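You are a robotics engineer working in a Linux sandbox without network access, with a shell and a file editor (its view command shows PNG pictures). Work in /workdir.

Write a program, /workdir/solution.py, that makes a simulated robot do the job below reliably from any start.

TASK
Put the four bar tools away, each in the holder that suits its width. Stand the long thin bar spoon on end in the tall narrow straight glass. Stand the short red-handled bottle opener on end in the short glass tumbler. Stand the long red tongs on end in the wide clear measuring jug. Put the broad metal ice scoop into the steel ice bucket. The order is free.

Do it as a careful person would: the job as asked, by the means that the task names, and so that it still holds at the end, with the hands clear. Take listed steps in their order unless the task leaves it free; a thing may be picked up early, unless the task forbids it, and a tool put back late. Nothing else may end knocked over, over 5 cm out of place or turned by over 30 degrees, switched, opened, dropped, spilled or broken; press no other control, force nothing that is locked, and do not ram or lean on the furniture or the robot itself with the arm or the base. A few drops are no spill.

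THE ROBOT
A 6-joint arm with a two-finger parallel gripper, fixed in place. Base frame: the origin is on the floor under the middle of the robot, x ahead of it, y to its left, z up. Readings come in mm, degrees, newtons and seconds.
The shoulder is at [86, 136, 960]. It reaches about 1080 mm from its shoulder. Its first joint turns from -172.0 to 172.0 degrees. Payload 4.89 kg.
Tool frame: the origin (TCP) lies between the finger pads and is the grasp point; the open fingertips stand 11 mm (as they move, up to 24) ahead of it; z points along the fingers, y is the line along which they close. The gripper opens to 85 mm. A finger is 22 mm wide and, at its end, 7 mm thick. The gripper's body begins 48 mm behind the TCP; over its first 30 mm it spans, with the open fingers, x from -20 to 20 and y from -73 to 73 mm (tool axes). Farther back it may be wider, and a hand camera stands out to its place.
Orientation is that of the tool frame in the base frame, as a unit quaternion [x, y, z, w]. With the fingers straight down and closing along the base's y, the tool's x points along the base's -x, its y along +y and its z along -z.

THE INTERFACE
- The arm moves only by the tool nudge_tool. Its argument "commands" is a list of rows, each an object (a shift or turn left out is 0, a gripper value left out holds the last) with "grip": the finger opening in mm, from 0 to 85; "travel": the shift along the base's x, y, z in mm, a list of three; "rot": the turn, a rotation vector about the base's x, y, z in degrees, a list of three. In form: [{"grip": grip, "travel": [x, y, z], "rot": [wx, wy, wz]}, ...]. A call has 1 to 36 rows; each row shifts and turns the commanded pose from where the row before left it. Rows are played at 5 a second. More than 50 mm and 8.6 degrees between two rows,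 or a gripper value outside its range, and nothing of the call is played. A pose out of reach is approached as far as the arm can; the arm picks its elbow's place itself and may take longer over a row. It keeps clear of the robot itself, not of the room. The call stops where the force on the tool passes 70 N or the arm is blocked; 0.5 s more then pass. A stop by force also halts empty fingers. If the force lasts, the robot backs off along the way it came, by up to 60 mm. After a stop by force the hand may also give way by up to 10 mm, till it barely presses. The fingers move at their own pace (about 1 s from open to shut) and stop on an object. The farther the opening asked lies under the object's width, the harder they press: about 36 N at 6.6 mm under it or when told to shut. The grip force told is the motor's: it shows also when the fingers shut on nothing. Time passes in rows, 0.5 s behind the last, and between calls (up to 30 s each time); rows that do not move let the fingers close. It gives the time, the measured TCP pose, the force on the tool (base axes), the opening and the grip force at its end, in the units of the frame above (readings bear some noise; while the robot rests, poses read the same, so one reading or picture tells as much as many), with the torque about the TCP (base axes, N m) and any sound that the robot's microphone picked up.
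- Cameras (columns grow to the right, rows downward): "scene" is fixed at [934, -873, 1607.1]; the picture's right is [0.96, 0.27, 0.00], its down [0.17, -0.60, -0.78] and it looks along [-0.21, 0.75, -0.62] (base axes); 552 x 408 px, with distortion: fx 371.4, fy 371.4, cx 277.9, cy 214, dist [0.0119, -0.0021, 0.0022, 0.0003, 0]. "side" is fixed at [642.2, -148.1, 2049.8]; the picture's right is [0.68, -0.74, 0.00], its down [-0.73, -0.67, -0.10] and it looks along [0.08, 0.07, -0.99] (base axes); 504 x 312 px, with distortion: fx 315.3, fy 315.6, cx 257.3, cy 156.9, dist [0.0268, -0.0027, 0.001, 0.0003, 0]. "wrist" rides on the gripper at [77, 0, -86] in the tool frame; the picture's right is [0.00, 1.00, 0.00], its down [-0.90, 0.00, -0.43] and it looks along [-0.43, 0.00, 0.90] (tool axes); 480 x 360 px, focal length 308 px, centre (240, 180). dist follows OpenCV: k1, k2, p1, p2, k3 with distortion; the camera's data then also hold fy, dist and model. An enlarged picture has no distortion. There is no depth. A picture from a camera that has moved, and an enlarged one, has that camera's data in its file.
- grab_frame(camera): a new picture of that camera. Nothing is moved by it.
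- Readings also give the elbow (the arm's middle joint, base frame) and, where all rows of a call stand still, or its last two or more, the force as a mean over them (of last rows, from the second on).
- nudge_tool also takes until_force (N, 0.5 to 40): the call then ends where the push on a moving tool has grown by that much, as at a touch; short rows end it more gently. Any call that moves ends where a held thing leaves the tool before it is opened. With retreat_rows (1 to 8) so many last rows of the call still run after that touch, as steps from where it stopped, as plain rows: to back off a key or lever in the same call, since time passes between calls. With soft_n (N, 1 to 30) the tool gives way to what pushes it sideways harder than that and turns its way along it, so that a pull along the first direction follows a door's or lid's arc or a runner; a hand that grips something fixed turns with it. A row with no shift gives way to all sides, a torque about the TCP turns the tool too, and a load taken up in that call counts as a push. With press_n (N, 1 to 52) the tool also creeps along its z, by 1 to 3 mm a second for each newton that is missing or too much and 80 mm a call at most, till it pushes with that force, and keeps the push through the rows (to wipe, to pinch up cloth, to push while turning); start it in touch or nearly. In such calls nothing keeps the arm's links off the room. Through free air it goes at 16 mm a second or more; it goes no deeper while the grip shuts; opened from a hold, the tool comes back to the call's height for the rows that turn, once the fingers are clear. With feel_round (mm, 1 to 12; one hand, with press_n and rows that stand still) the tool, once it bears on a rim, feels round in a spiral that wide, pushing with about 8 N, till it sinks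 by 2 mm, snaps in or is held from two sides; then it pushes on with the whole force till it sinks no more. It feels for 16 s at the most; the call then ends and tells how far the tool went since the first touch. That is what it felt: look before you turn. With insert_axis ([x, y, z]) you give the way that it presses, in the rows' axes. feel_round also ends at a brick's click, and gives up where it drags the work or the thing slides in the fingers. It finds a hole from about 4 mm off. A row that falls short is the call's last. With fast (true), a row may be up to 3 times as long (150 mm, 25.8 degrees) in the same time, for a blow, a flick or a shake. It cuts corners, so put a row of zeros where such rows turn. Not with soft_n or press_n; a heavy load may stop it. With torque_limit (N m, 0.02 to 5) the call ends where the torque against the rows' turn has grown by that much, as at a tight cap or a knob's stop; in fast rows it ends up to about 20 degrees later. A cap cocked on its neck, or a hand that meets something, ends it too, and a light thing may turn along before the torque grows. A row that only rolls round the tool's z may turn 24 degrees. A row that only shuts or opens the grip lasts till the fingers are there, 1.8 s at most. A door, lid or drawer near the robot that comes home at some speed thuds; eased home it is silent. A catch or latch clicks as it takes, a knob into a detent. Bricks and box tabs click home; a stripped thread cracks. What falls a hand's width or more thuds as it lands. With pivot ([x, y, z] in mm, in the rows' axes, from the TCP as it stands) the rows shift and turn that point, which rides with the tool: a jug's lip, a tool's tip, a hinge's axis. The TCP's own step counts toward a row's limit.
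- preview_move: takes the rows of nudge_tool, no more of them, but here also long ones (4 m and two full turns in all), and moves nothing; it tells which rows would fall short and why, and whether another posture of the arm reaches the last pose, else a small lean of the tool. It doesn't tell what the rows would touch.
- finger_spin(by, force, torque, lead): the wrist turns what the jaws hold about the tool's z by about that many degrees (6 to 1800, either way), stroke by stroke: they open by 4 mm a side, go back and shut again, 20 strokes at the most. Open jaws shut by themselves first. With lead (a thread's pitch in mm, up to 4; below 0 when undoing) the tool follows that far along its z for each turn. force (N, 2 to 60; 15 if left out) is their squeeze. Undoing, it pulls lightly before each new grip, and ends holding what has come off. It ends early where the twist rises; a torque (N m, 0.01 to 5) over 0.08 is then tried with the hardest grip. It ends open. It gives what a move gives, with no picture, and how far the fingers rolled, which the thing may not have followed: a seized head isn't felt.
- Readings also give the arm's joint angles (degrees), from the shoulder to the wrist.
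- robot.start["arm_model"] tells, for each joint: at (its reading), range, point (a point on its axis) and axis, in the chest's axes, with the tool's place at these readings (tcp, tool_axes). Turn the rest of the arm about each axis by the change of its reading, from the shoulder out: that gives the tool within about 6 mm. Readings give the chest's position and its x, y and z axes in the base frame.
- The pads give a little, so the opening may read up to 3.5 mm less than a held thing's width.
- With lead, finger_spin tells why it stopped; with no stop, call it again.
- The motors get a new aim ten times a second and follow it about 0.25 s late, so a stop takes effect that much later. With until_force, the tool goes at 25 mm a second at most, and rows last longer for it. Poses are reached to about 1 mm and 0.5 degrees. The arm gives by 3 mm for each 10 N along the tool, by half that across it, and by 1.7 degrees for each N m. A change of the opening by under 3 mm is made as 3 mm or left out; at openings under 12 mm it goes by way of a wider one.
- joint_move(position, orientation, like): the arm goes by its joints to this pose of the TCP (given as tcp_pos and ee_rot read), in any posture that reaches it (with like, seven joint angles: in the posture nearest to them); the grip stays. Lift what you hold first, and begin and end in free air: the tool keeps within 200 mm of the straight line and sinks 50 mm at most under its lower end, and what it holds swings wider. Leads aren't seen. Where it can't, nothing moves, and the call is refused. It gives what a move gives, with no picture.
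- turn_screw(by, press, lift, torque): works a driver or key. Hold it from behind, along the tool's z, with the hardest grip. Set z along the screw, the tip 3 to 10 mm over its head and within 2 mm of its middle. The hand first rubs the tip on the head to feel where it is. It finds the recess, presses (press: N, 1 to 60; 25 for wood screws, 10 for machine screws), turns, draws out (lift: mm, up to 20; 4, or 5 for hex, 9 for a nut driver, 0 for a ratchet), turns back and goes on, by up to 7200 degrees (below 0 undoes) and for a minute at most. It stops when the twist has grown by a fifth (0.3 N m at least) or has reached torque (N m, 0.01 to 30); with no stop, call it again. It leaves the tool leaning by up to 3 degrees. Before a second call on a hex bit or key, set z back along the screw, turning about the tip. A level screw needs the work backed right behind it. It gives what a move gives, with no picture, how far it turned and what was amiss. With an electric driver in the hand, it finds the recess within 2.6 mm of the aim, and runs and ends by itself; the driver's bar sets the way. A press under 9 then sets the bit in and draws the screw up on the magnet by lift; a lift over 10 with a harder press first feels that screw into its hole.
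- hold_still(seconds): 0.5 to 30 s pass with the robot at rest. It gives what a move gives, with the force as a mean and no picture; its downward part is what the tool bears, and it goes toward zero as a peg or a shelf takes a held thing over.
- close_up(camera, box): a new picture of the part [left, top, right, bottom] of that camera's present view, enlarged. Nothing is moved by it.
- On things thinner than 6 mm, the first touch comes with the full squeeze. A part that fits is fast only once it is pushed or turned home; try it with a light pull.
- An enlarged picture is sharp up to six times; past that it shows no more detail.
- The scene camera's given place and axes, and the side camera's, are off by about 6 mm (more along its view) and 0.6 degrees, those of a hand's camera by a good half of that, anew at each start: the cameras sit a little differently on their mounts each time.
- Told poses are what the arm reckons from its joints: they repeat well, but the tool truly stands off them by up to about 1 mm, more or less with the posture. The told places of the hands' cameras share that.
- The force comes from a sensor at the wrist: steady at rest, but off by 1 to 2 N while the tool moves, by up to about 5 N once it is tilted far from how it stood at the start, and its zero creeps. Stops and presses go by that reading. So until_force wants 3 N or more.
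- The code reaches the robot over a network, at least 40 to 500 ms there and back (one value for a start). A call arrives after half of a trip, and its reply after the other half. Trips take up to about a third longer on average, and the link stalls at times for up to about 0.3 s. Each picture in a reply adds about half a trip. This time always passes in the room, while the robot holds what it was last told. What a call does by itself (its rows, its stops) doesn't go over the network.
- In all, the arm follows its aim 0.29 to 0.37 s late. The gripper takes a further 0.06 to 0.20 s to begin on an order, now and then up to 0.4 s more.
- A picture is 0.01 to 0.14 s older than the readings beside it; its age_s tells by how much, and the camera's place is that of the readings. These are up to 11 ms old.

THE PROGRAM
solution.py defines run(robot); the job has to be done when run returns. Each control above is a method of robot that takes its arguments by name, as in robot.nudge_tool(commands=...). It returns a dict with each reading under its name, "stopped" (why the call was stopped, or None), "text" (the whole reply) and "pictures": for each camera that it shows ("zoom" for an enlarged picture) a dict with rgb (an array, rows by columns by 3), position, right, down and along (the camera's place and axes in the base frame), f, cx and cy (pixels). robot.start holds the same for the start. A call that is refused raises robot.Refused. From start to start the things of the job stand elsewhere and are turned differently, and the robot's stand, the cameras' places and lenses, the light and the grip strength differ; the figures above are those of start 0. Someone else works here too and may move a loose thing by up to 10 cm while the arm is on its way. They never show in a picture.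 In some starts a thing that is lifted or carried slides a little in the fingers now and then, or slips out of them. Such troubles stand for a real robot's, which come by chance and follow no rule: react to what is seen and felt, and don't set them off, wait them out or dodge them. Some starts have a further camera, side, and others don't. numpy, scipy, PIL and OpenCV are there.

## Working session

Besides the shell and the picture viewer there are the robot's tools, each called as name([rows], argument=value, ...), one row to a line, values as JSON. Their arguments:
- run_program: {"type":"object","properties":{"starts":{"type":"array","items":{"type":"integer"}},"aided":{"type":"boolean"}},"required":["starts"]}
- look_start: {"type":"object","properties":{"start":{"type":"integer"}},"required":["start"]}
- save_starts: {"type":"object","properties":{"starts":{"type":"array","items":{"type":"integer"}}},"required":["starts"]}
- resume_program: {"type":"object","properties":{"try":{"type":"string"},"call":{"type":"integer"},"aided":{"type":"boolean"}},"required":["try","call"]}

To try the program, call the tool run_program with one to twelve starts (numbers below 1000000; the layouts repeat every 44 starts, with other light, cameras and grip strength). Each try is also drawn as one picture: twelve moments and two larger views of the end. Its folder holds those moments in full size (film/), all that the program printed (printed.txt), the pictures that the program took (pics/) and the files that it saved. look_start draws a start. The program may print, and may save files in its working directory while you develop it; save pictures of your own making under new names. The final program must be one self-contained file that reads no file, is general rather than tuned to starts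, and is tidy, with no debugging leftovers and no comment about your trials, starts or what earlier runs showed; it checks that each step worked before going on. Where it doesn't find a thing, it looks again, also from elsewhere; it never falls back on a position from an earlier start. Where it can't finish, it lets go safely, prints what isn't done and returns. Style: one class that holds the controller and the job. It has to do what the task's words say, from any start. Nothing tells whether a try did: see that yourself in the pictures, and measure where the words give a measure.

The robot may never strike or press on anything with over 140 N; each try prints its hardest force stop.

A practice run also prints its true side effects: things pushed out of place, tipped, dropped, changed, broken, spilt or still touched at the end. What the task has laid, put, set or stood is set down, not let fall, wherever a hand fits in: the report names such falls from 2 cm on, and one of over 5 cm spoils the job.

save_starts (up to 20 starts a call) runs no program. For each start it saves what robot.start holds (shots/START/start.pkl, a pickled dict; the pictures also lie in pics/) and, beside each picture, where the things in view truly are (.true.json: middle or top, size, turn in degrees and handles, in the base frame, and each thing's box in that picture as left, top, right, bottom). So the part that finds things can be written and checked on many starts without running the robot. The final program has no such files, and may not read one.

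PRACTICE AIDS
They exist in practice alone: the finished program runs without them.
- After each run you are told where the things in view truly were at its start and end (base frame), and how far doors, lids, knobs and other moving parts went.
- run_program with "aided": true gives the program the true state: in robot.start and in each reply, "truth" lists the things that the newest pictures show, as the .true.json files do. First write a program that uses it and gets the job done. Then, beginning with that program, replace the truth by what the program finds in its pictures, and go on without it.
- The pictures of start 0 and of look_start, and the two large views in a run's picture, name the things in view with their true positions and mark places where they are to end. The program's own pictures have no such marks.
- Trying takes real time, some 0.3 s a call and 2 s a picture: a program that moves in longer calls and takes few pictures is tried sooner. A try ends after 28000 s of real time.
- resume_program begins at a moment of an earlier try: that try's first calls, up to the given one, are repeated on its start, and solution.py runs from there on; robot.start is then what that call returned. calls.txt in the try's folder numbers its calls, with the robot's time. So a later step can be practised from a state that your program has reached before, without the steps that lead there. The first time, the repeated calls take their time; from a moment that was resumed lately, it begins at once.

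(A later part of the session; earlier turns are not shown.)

View /workdir/view/scenes0.png

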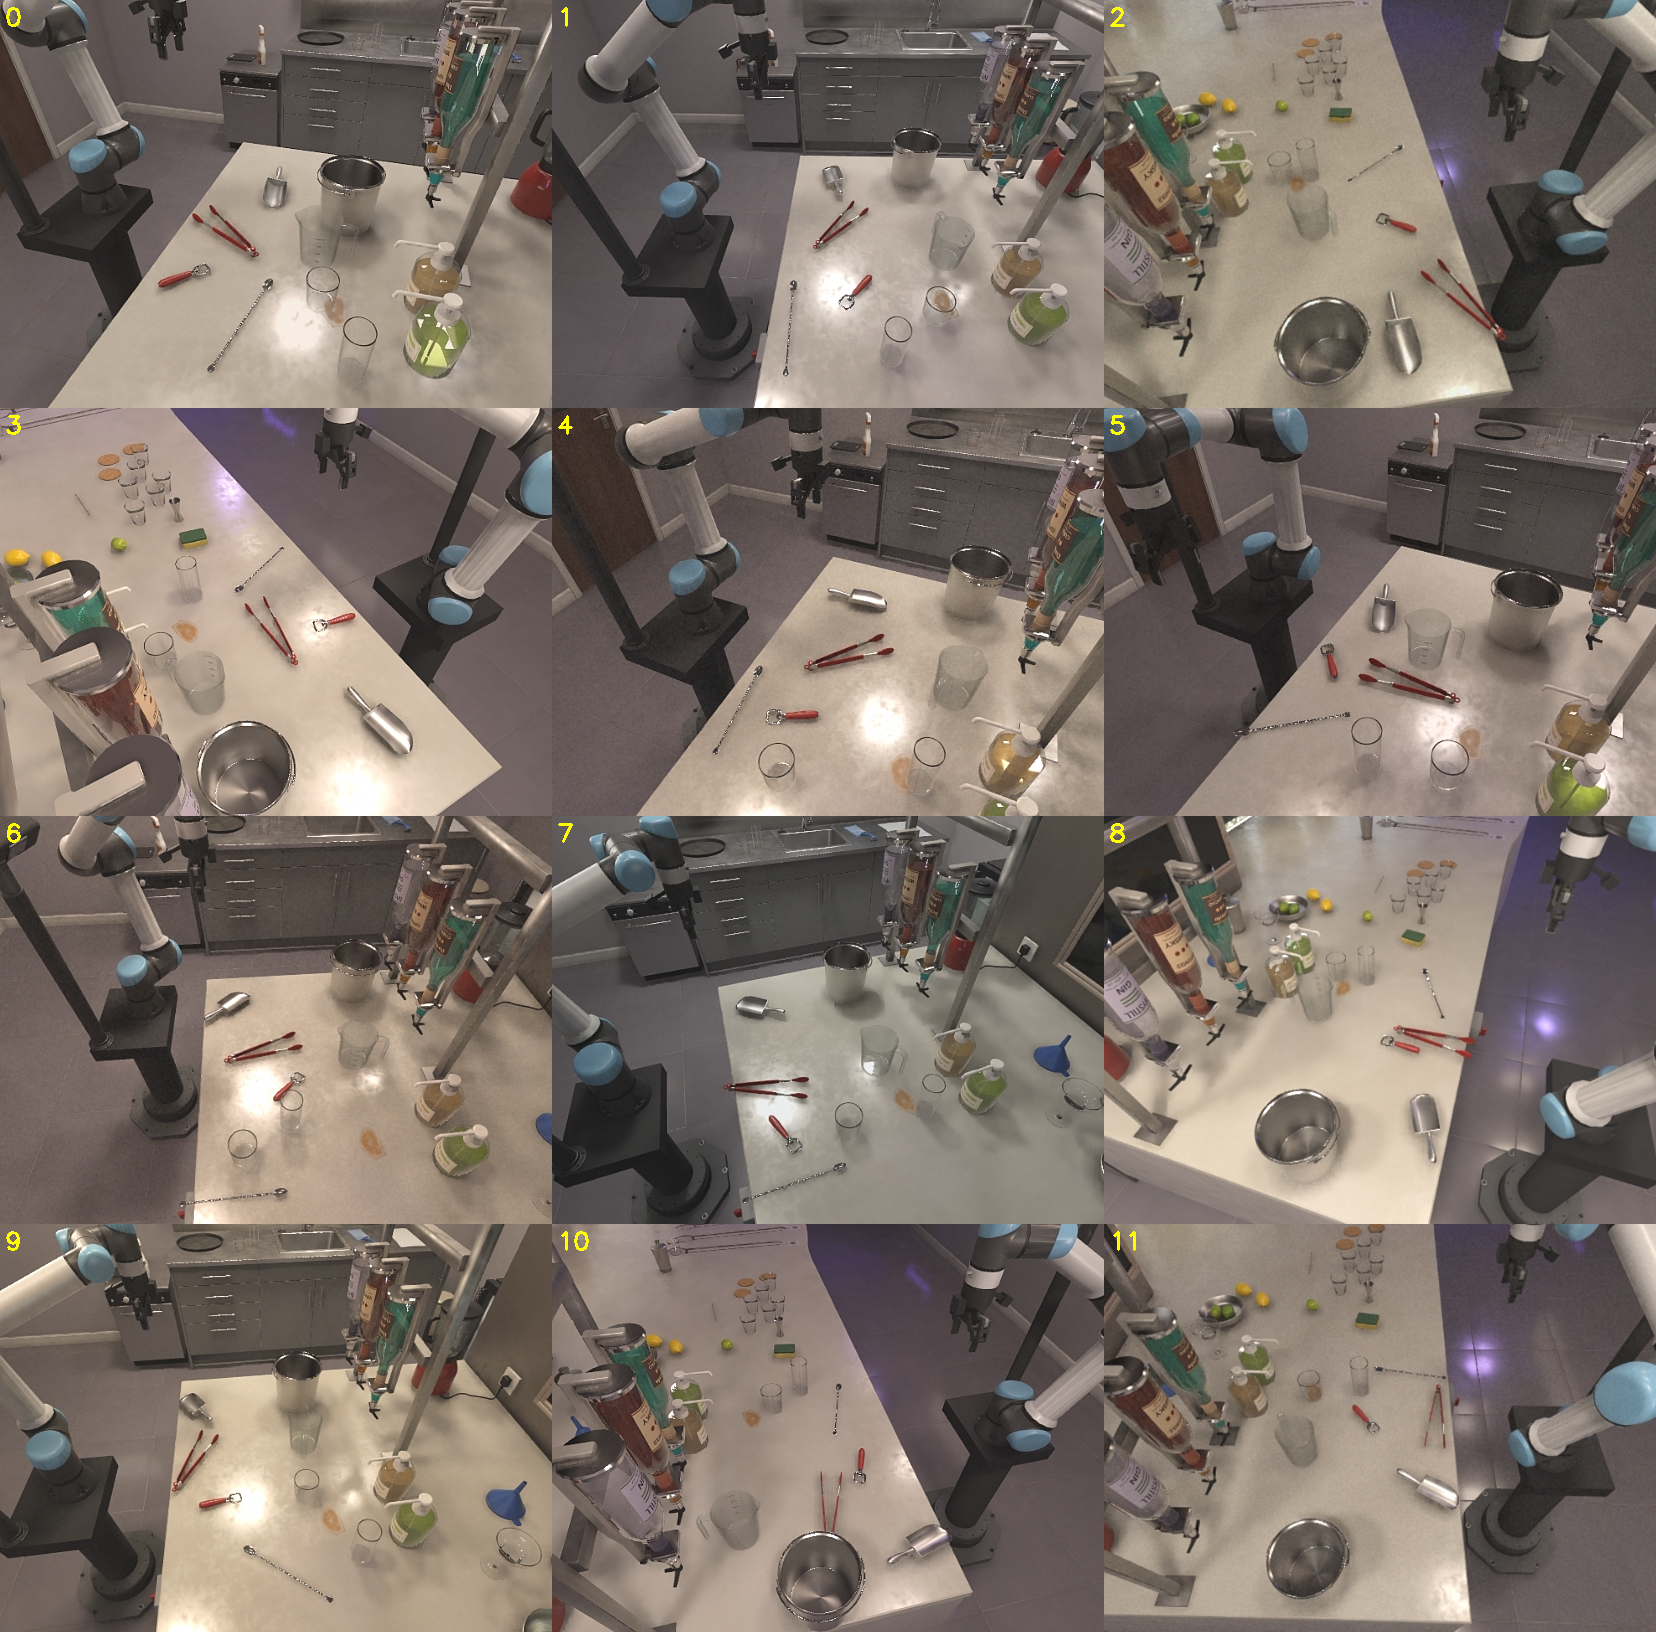

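View /workdir/view/scenes1.png

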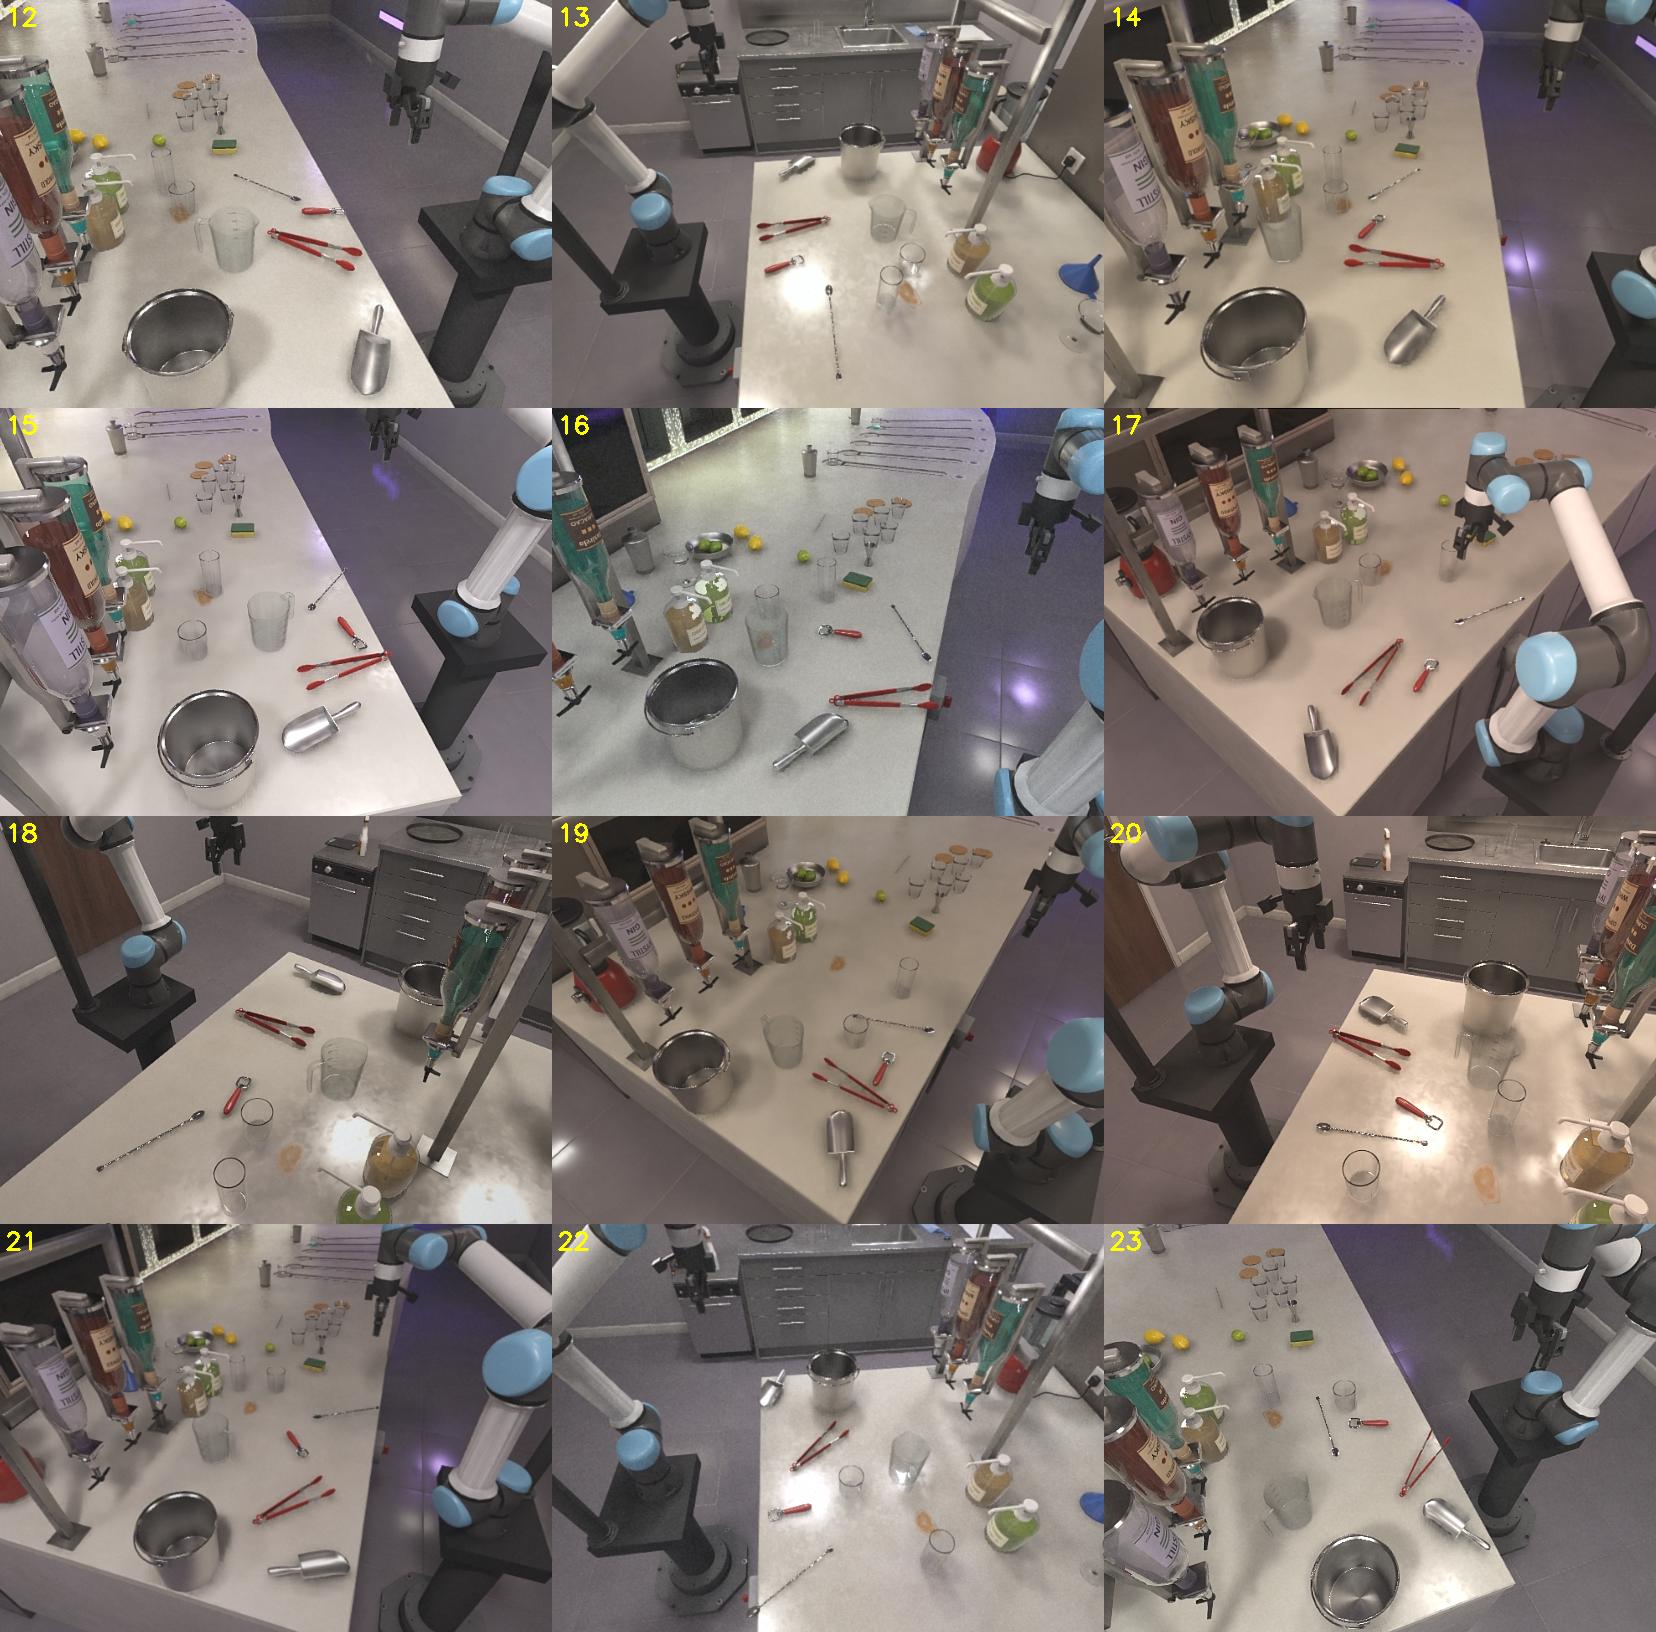

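View /workdir/view/scenes2.png

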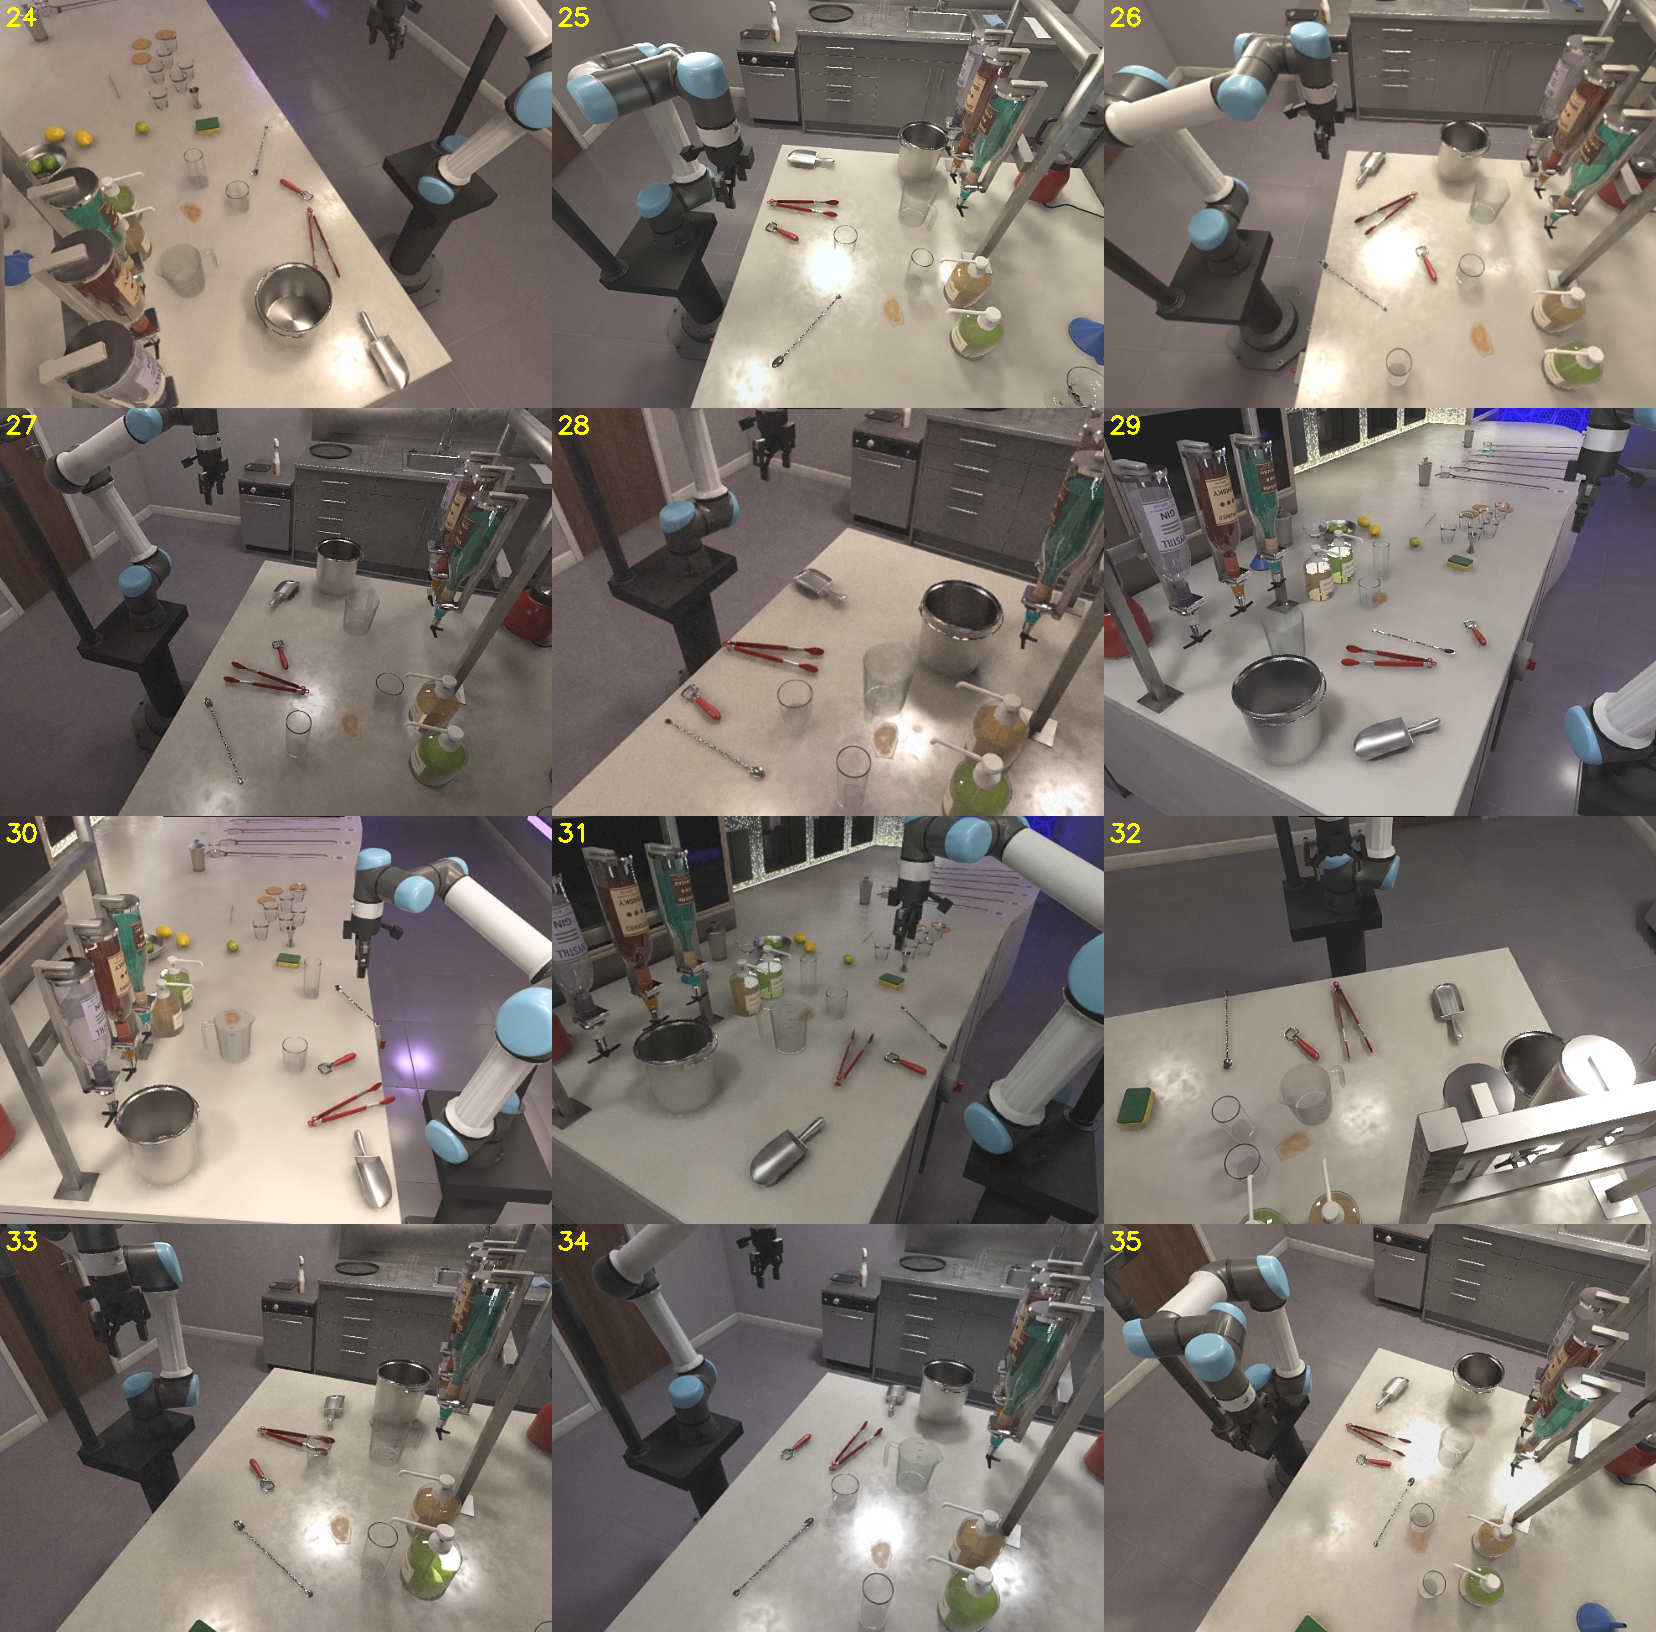

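```bash
cd /workdir; cat > solution.py <<'E'
import numpy as np, cv2, time
from scipy.spatial.transform import Rotation as Rot
def proj(c,P):
    v=np.asarray(P,float)-c['position']; z=v@c['along']
    return np.array([c['cx']+c['f']*(v@c['right'])/z, c['cy']+c['f']*(v@c['down'])/z]), z
def zoom(robot,cam,c,P,half):
    (u,v),z=proj(c,P); h=half*c['f']/z
    H,W=c['rgb'].shape[:2]
    box=[max(0,u-h),max(0,v-h*.75),min(W,u+h),min(H,v+h*.75)]
    t=time.time()
    r=robot.close_up(camera=cam,box=[float(b) for b in box])
    p=r['pictures']['zoom']
    print('zoom',box,p['rgb'].shape,{k:v for k,v in p.items() if k!='rgb'},time.time()-t, r.get('t'))
    return p
def run(robot):
    s=robot.start
    T={t['name']:t for t in s['truth']} if isinstance(s['truth'],list) else {t['name']:t for t in s['truth']['things']}
    print(dir(robot))
    q=[0,1,0,0]
    r=robot.joint_move(position=[700,-450,1100],orientation=q); print(r['text'])
    sc=s['pictures']['scene']
    zoom(robot,'scene',sc,[700,-450,1220],260)
    R=Rot.from_euler('z',90,degrees=True)*Rot.from_quat(q)
    r=robot.joint_move(position=[700,-450,1100],orientation=R.as_quat().tolist()); print(r['text'])
    zoom(robot,'scene',sc,[700,-450,1220],260)
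    for n in ['bar spoon','bottle opener','tongs','ice scoop']:
        c=np.array(T[n]['centre'])
        r=robot.joint_move(position=[c[0]-90,c[1],1130],orientation=q); print(n,r['text'])
        r=robot.nudge_tool(commands=[{'travel':[0,0,-10]}]); print(r['text'],list(r['pictures']),list(r))
        w=robot.grab_frame(camera='wrist')['pictures']['wrist']
        zoom(robot,'wrist',w,c,T[n]['size'][0]*.7)
        zoom(robot,'scene',sc,c,T[n]['size'][0]*.6)
    r=robot.joint_move(position=[600,-150,1250],orientation=q)
    for n in ['tall glass','tumbler','measuring jug','ice bucket']:
        c=np.array(T[n]['centre'])
        zoom(robot,'scene',sc,c,150)
        zoom(robot,'side',s['pictures']['side'],c,150)
    print(robot.preview_move(commands=[{'travel':[600,0,0]}]))
E
```

```text
(no output)
```

run_program(starts=[0], aided=true)

```text
start 0: the program ran to its end; ended at 24 s after 34 calls; force stops 0; side effects: none; picture: runs/004_start0/film.png
truly, at the start (base frame, mm): bar spoon middle [718.0, -370.0, 854.0], turned 78.0 degrees; tall glass middle [980.0, -430.0, 925.0], turned -20.0 degrees; bottle opener middle [520.0, -283.0, 862.0], turned 47.0 degrees; tumbler middle [886.0, -269.0, 896.0], turned 133.0 degrees; tongs middle [555.0, -99.0, 865.0], turned 149.0 degrees; measuring jug middle [865.0, -110.0, 922.0], turned 0.0 degrees; ice scoop middle [648.0, 184.0, 871.0], turned 98.0 degrees; ice bucket middle [905.0, 80.0, 945.0], turned -87.0 degrees
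truly, at the end (base frame, mm): bar spoon middle [718.0, -370.0, 854.0], turned 78.0 degrees; tall glass middle [980.0, -430.0, 925.0], turned -20.0 degrees; bottle opener middle [520.0, -283.0, 862.0], turned 47.0 degrees; tumbler middle [886.0, -269.0, 896.0], turned 133.0 degrees; tongs middle [555.0, -99.0, 865.0], turned 149.0 degrees; measuring jug middle [865.0, -110.0, 922.0], turned 0.0 degrees; ice scoop middle [648.0, 184.0, 871.0], turned 98.0 degrees; ice bucket middle [905.0, 80.0, 945.0], turned -87.0 degrees; ice bucket handle middle [841.0, 78.0, 1017.0], turned to 93.0 degrees (shut 93.0, open -93.0)
truly, parts that move: lime cordial pump slides from 0 (shut) to 18 (open) mm: -0 at the start, -0 to -0 on the way, -0 at the end; ice bucket handle turns from 93 (shut) to -93 (open) degrees: 93 at the start, 93 to 93 on the way, 93 at the end
3, 0.    ]), 'down': array([ 0.1684, -0.5975, -0.784 ]), 'along': array([-0.2127,  0.7546, -0.6208]), 'f': 2075.6, 'cx': -145.2, 'cy': 306.5, 'age_s': 0.106} 0.6103415489196777 None
zoom [np.float64(218.33047292855656), np.float64(60.885964740391366), np.float64(301.69504337213857), np.float64(123.40939257307787)] (313, 504, 3) {'position': array([ 642.2, -148.1, 2049.8]), 'right': array([ 0.6764, -0.7365,  0.    ]), 'down': array([-0.7327, -0.6729, -0.1023]), 'along': array([ 0.0754,  0.0692, -0.9948]), 'f': 1582.6, 'cx': 238.3, 'cy': 480.5, 'age_s': 0.092} 0.44327378273010254 None
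{'stopped': None, 'text': 'would fall short: row 1 (row 1: joint 3 at its end (1 is at the shoulder); short by 421.0 mm and 0.0 degrees; no clear posture reaches the last pose from here)', 'would fall short': 'row 1 (row 1: joint 3 at its end (1 is at the shoulder); short by 421.0 mm and 0.0 degrees; no clear posture reaches the last pose from here)', 'truth': [{'name': 'bar spoon', 'centre': [718.0, -370.0, 854.0], 'size': [290.0, 24.0, 7.0], 'yaw': 78.0, 'tilt': 0, 'foot_top_z': [850.0, 857.0], 'handles': [[709.0, -413.0, 853.0]]}, {'name': 'tall glass', 'centre': [980.0, -430.0, 925.0], 'size': [64.0, 62.0, 150.0], 'yaw': -20.0, 'tilt': 0, 'foot_top_z': [850.0, 1000.0]}, {'name': 'bottle opener', 'centre': [520.0, -283.0, 862.0], 'size': [140.0, 41.0, 23.0], 'yaw': 47.0, 'tilt': 0, 'foot_top_z': [850.0, 873.0], 'handles': [[498.0, -306.0, 861.0]]}, {'name': 'tumbler', 'centre': [886.0, -269.0, 896.0], 'size': [80.0, 78.0, 92.0], 'yaw': 133.0, 'tilt': 0, 'foot_top_z': [850.0, 942.0]}, {'name': 'tongs', 'centre': [555.0, -99.0, 865.0], 'size': [269.0, 45.0, 30.0], 'yaw': 149.0, 'tilt': 0, 'foot_top_z': [850.0, 880.0], 'handles': [[589.0, -103.0, 865.0]]}, {'name': 'measuring jug', 'centre': [865.0, -110.0, 922.0], 'size': [173.0, 120.0, 145.0], 'yaw': 0.0, 'tilt': 0, 'foot_top_z': [850.0, 995.0], 'handles': [[945.0, -110.0, 930.0]]}, {'name': 'ice scoop', 'centre': [648.0, 184.0, 871.0], 'size': [219.0, 75.0, 41.0], 'yaw': 98.0, 'tilt': 0, 'foot_top_z': [850.0, 891.0], 'handles': [[637.0, 248.0, 875.0]]}, {'name': 'ice bucket', 'centre': [905.0, 80.0, 945.0], 'size': [190.0, 187.0, 190.0], 'yaw': -87.0, 'tilt': 0, 'foot_top_z': [850.0, 1040.0]}, {'name': 'ice bucket handle', 'centre': [841.0, 78.0, 1017.0], 'handles': [[804.0, 75.0, 1015.0]], 'moves': 'turns', 'axis': [0.05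, -1.0, 0.0], 'pivot': [905.0, 80.0, 1020.0], 'now': 93.0, 'shut_open': [93.0, -93.0]}], 'pictures': {}}
```

```bash
cd /workdir/runs/004_start0; ls . pics film; head -c 4500 printed.txt; cat calls.txt | head -20
```

```text
.:
calls.txt
film
film.png
pics
printed.txt
solution.py

film:
00_0s.png
01_0s.png
02_5s.png
03_5s.png
04_11s.png
05_11s.png
06_17s.png
07_17s.png
08_22s.png
09_22s.png
10_24s.png
11_24s.png

pics:
000_scene.json
000_scene.png
000_side.json
000_side.png
000_wrist.json
000_wrist.png
002_zoom.json
002_zoom.png
004_zoom.json
004_zoom.png
008_wrist.json
008_wrist.png
009_zoom.json
009_zoom.png
010_zoom.json
010_zoom.png
014_wrist.json
014_wrist.png
015_zoom.json
015_zoom.png
016_zoom.json
016_zoom.png
020_wrist.json
020_wrist.png
021_zoom.json
021_zoom.png
022_zoom.json
022_zoom.png
025_wrist.json
025_wrist.png
026_zoom.json
026_zoom.png
027_zoom.json
027_zoom.png
030_zoom.json
030_zoom.png
031_zoom.json
031_zoom.png
032_zoom.json
032_zoom.png
033_zoom.json
033_zoom.png
034_zoom.json
034_zoom.png
035_zoom.json
035_zoom.png
036_zoom.json
036_zoom.png
037_zoom.json
037_zoom.png
['Refused', '__class__', '__delattr__', '__dict__', '__dir__', '__doc__', '__eq__', '__firstlineno__', '__format__', '__ge__', '__getattr__', '__getattribute__', '__getstate__', '__gt__', '__hash__', '__init__', '__init_subclass__', '__le__', '__lt__', '__module__', '__ne__', '__new__', '__reduce__', '__reduce_ex__', '__repr__', '__setattr__', '__sizeof__', '__static_attributes__', '__str__', '__subclasshook__', '__weakref__', '_answer', '_n', 'start']
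t: 2.1
tcp_pos: [700.1, -450.4, 1099.6]
ee_rot: [0.001, 1.0, 0.003, -0.001]
contact_force: [0.3, 0.2, -0.1]
wrist_torque: [-0.04, 0.04, -0.01]
grip_width: 85.2
gripper_force: 0.1
joint angles: [-45.0, 42.2, 0.0, 37.8, 79.8, 89.8, -45.0]
elbow: [267.1, -197.3, 1274.9]
chest position: [0.1, -0.3, 960.0]
chest axes: [[1.0, -0.0004, 0.0], [0.0004, 1.0, 0.0], [0.0, 0.0, 1.0]]
zoom [np.float64(52.074598322135614), np.float64(102.04484639622078), np.float64(369.0523888683692), np.float64(339.7781893058959)] (411, 552, 3) {'position': array([ 934. , -873. , 1607.1]), 'right': array([0.9625, 0.2713, 0.    ]), 'down': array([ 0.1684, -0.5975, -0.784 ]), 'along': array([-0.2127,  0.7546, -0.6208]), 'f': 642.9, 'cx': 391.8, 'cy': 193.8, 'age_s': 0.097} 0.8486771583557129 None
t: 5.0
tcp_pos: [700.0, -450.0, 1100.0]
ee_rot: [0.708, -0.706, -0.001, 0.0]
contact_force: [-0.5, 0.6, 0.8]
wrist_torque: [-0.08, -0.06, 0.0]
grip_width: 85.2
gripper_force: 0.0
joint angles: [-45.0, 42.2, 0.0, 37.9, 79.9, 90.0, -135.1]
elbow: [267.1, -197.3, 1274.9]
chest position: [-0.0, -0.1, 960.0]
chest axes: [[1.0, 0.0, 0.0], [0.0, 1.0, 0.0], [0.0, 0.0, 1.0]]
zoom [np.float64(52.074598322135614), np.float64(102.04484639622078), np.float64(369.0523888683692), np.float64(339.7781893058959)] (411, 552, 3) {'position': array([ 934. , -873. , 1607.1]), 'right': array([0.9625, 0.2713, 0.    ]), 'down': array([ 0.1684, -0.5975, -0.784 ]), 'along': array([-0.2127,  0.7546, -0.6208]), 'f': 642.9, 'cx': 391.8, 'cy': 193.8, 'age_s': 0.086} 0.6474597454071045 None
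bar spoon t: 7.8
tcp_pos: [627.7, -369.9, 1130.2]
ee_rot: [0.0, 1.0, 0.001, -0.001]
contact_force: [-0.2, -0.3, -0.3]
wrist_torque: [0.03, -0.03, -0.01]
grip_width: 85.2
gripper_force: 0.0
joint angles: [-44.5, 24.1, 0.0, 62.3, 86.3, 90.0, -44.6]
elbow: [189.0, -117.2, 1347.9]
chest position: [-0.0, -0.1, 960.0]
chest axes: [[1.0, 0.0, 0.0], [0.0, 1.0, 0.0], [0.0, 0.0, 1.0]]
t: 8.8
tcp_pos: [627.5, -369.9, 1119.5]
ee_rot: [0.0, 1.0, 0.001, 0.0]
contact_force: [-0.3, 0.8, 0.4]
wrist_torque: [-0.11, -0.05, 0.01]
grip_width: 85.2
gripper_force: 0.1
joint angles: [-44.5, 24.0, 0.0, 64.0, 87.9, 89.9, -44.6]
elbow: [188.1, -115.9, 1348.0]
joints allow a turn about the tool's z of: [220.0, -130.0]
chest position: [-0.0, -0.1, 960.0]
chest axes: [[1.0, 0.0, 0.0], [0.0, 1.0, 0.0], [0.0, 0.0, 1.0]] [] ['stopped', 'text', 't', 'tcp_pos', 'ee_rot', 'contact_force', 'wrist_torque', 'grip_width', 'gripper_force', 'joint angles', 'elbow', "joints allow a turn about the tool's z of", 'chest position', 'chest axes', 'truth', 'pictures']
zoom [np.float64(78.97749498264355), np.float64(59.968413518655225), np.float64(399.76651329496815), np.float64(300.5601772528987)] (360, 480, 3) {'position': array([ 550.6, -369.8, 1205.9]), 'right': array([-4.0e-04,  1.0e+00,  1.4e-03]), 'down': array([ 9.033e-01, -2.000e-04,  4.289e-01]), 'along': array([ 0.4289,  0.0014, -0.9033]), 'f': 460.7, 'cx': 240.9, 'cy': 179.6, 'age_s': 0.081} 0.4657156467437744 None
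zoom [np.float64(175.8263670078013), np.float64(265.1596902496651), np.float64(320.554971647808), np.float64(373.7061437296701)] (411, 552, 3) {'position': array([ 934. , -873. , 1607.1]), 'right': array([0.9625, 0.2713, 0.    ]), 'down': array([ 0.1684, -0.5975, -0.784 ]), 'along': array([-0.2127,  0.7546, -0.6208]), 'f': 1414.3, 'cx': 388.8, 'cy': -194.3, 'age_s': 0.082} 0.688138484954834 None
bottle opener t: 11.0
tcp_pos: [429.6, -283.1, 1130.4]
ee_rot: [-0.001, 1.0, 0.0, 0.002]
contact_force: [0.7, 0.2, -0.4]
wrist_torque: [-0.03, 0.11, -0.01]
grip_width: 85.2
gripper_force: 0.0
joint angles: [-54.3, -6.2, 0.0, 97.7, 91.6, 89.8, -54.3]
elbow: [39.0, 42.1, 1381.8]
chest position: [-0.1, 0.0, 960.0]
chest axes: [[1.0, 0.0001, 0.0], [-0.0001, 1.0, 0.0], [0.0, 0.0, 1.0]]
t: 11.9
tcp_pos: [430.1, -282.6, 1120.1]
ee_rot: [0.0, 1.0, 0.001, 0.0]
contact_force: [0.6, 0.3, 0.3]
wrist_torque: [-0.05, 0.09, 0.01]
grip_width: 85.2
gripper_force: 0.0
joint angles: [-54.1, -6.1, 0.0, 99.0, 92.9, 89.9, -54.2]
elbow: [39.1, 40.9, 1382.9]
join1 2.1 s joint_move
2 2.2 s close_up
3 5.0 s joint_move
4 5.1 s close_up
5 7.8 s joint_move
6 8.8 s nudge_tool
7 8.9 s grab_frame
8 9.1 s close_up
9 9.3 s close_up
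10 11.0 s joint_move
11 11.9 s nudge_tool
12 12.1 s grab_frame
13 12.2 s close_up
14 12.4 s close_up
15 14.8 s joint_move
16 16.6 s nudge_tool
17 16.8 s grab_frame
18 17.0 s close_up
19 17.2 s close_up
20 18.9 s joint_move
```

```bash
cd /workdir; cat > dev/mont.py <<'E'
import sys, cv2, numpy as np
def mont(ims,out,cols=3,size=None):
    ims=[cv2.imread(i) if isinstance(i,str) else i for i in ims]
    ims=[cv2.cvtColor(i,cv2.COLOR_GRAY2BGR) if i.ndim==2 else i for i in ims]
    if size: ims=[cv2.resize(i,(size,int(i.shape[0]*size/i.shape[1])),interpolation=cv2.INTER_AREA) for i in ims]
    h=max(i.shape[0] for i in ims); w=max(i.shape[1] for i in ims)
    rows=(len(ims)+cols-1)//cols
    M=np.zeros((rows*h,cols*w,3),np.uint8)
    for k,i in enumerate(ims): M[k//cols*h:k//cols*h+i.shape[0],k%cols*w:k%cols*w+i.shape[1]]=i
    cv2.imwrite(out,M)
if __name__=='__main__':
    mont(sys.argv[3:],sys.argv[1],int(sys.argv[2]))
E
P=runs/004_start0/pics; python3 dev/mont.py view/a.png 3 $P/{002,004,009,010,015,016,021,022,026}_zoom.png; python3 dev/mont.py view/b.png 3 $P/{027,030,031,032,033,034,035,036,037}_zoom.png
```

```text
(no output)
```

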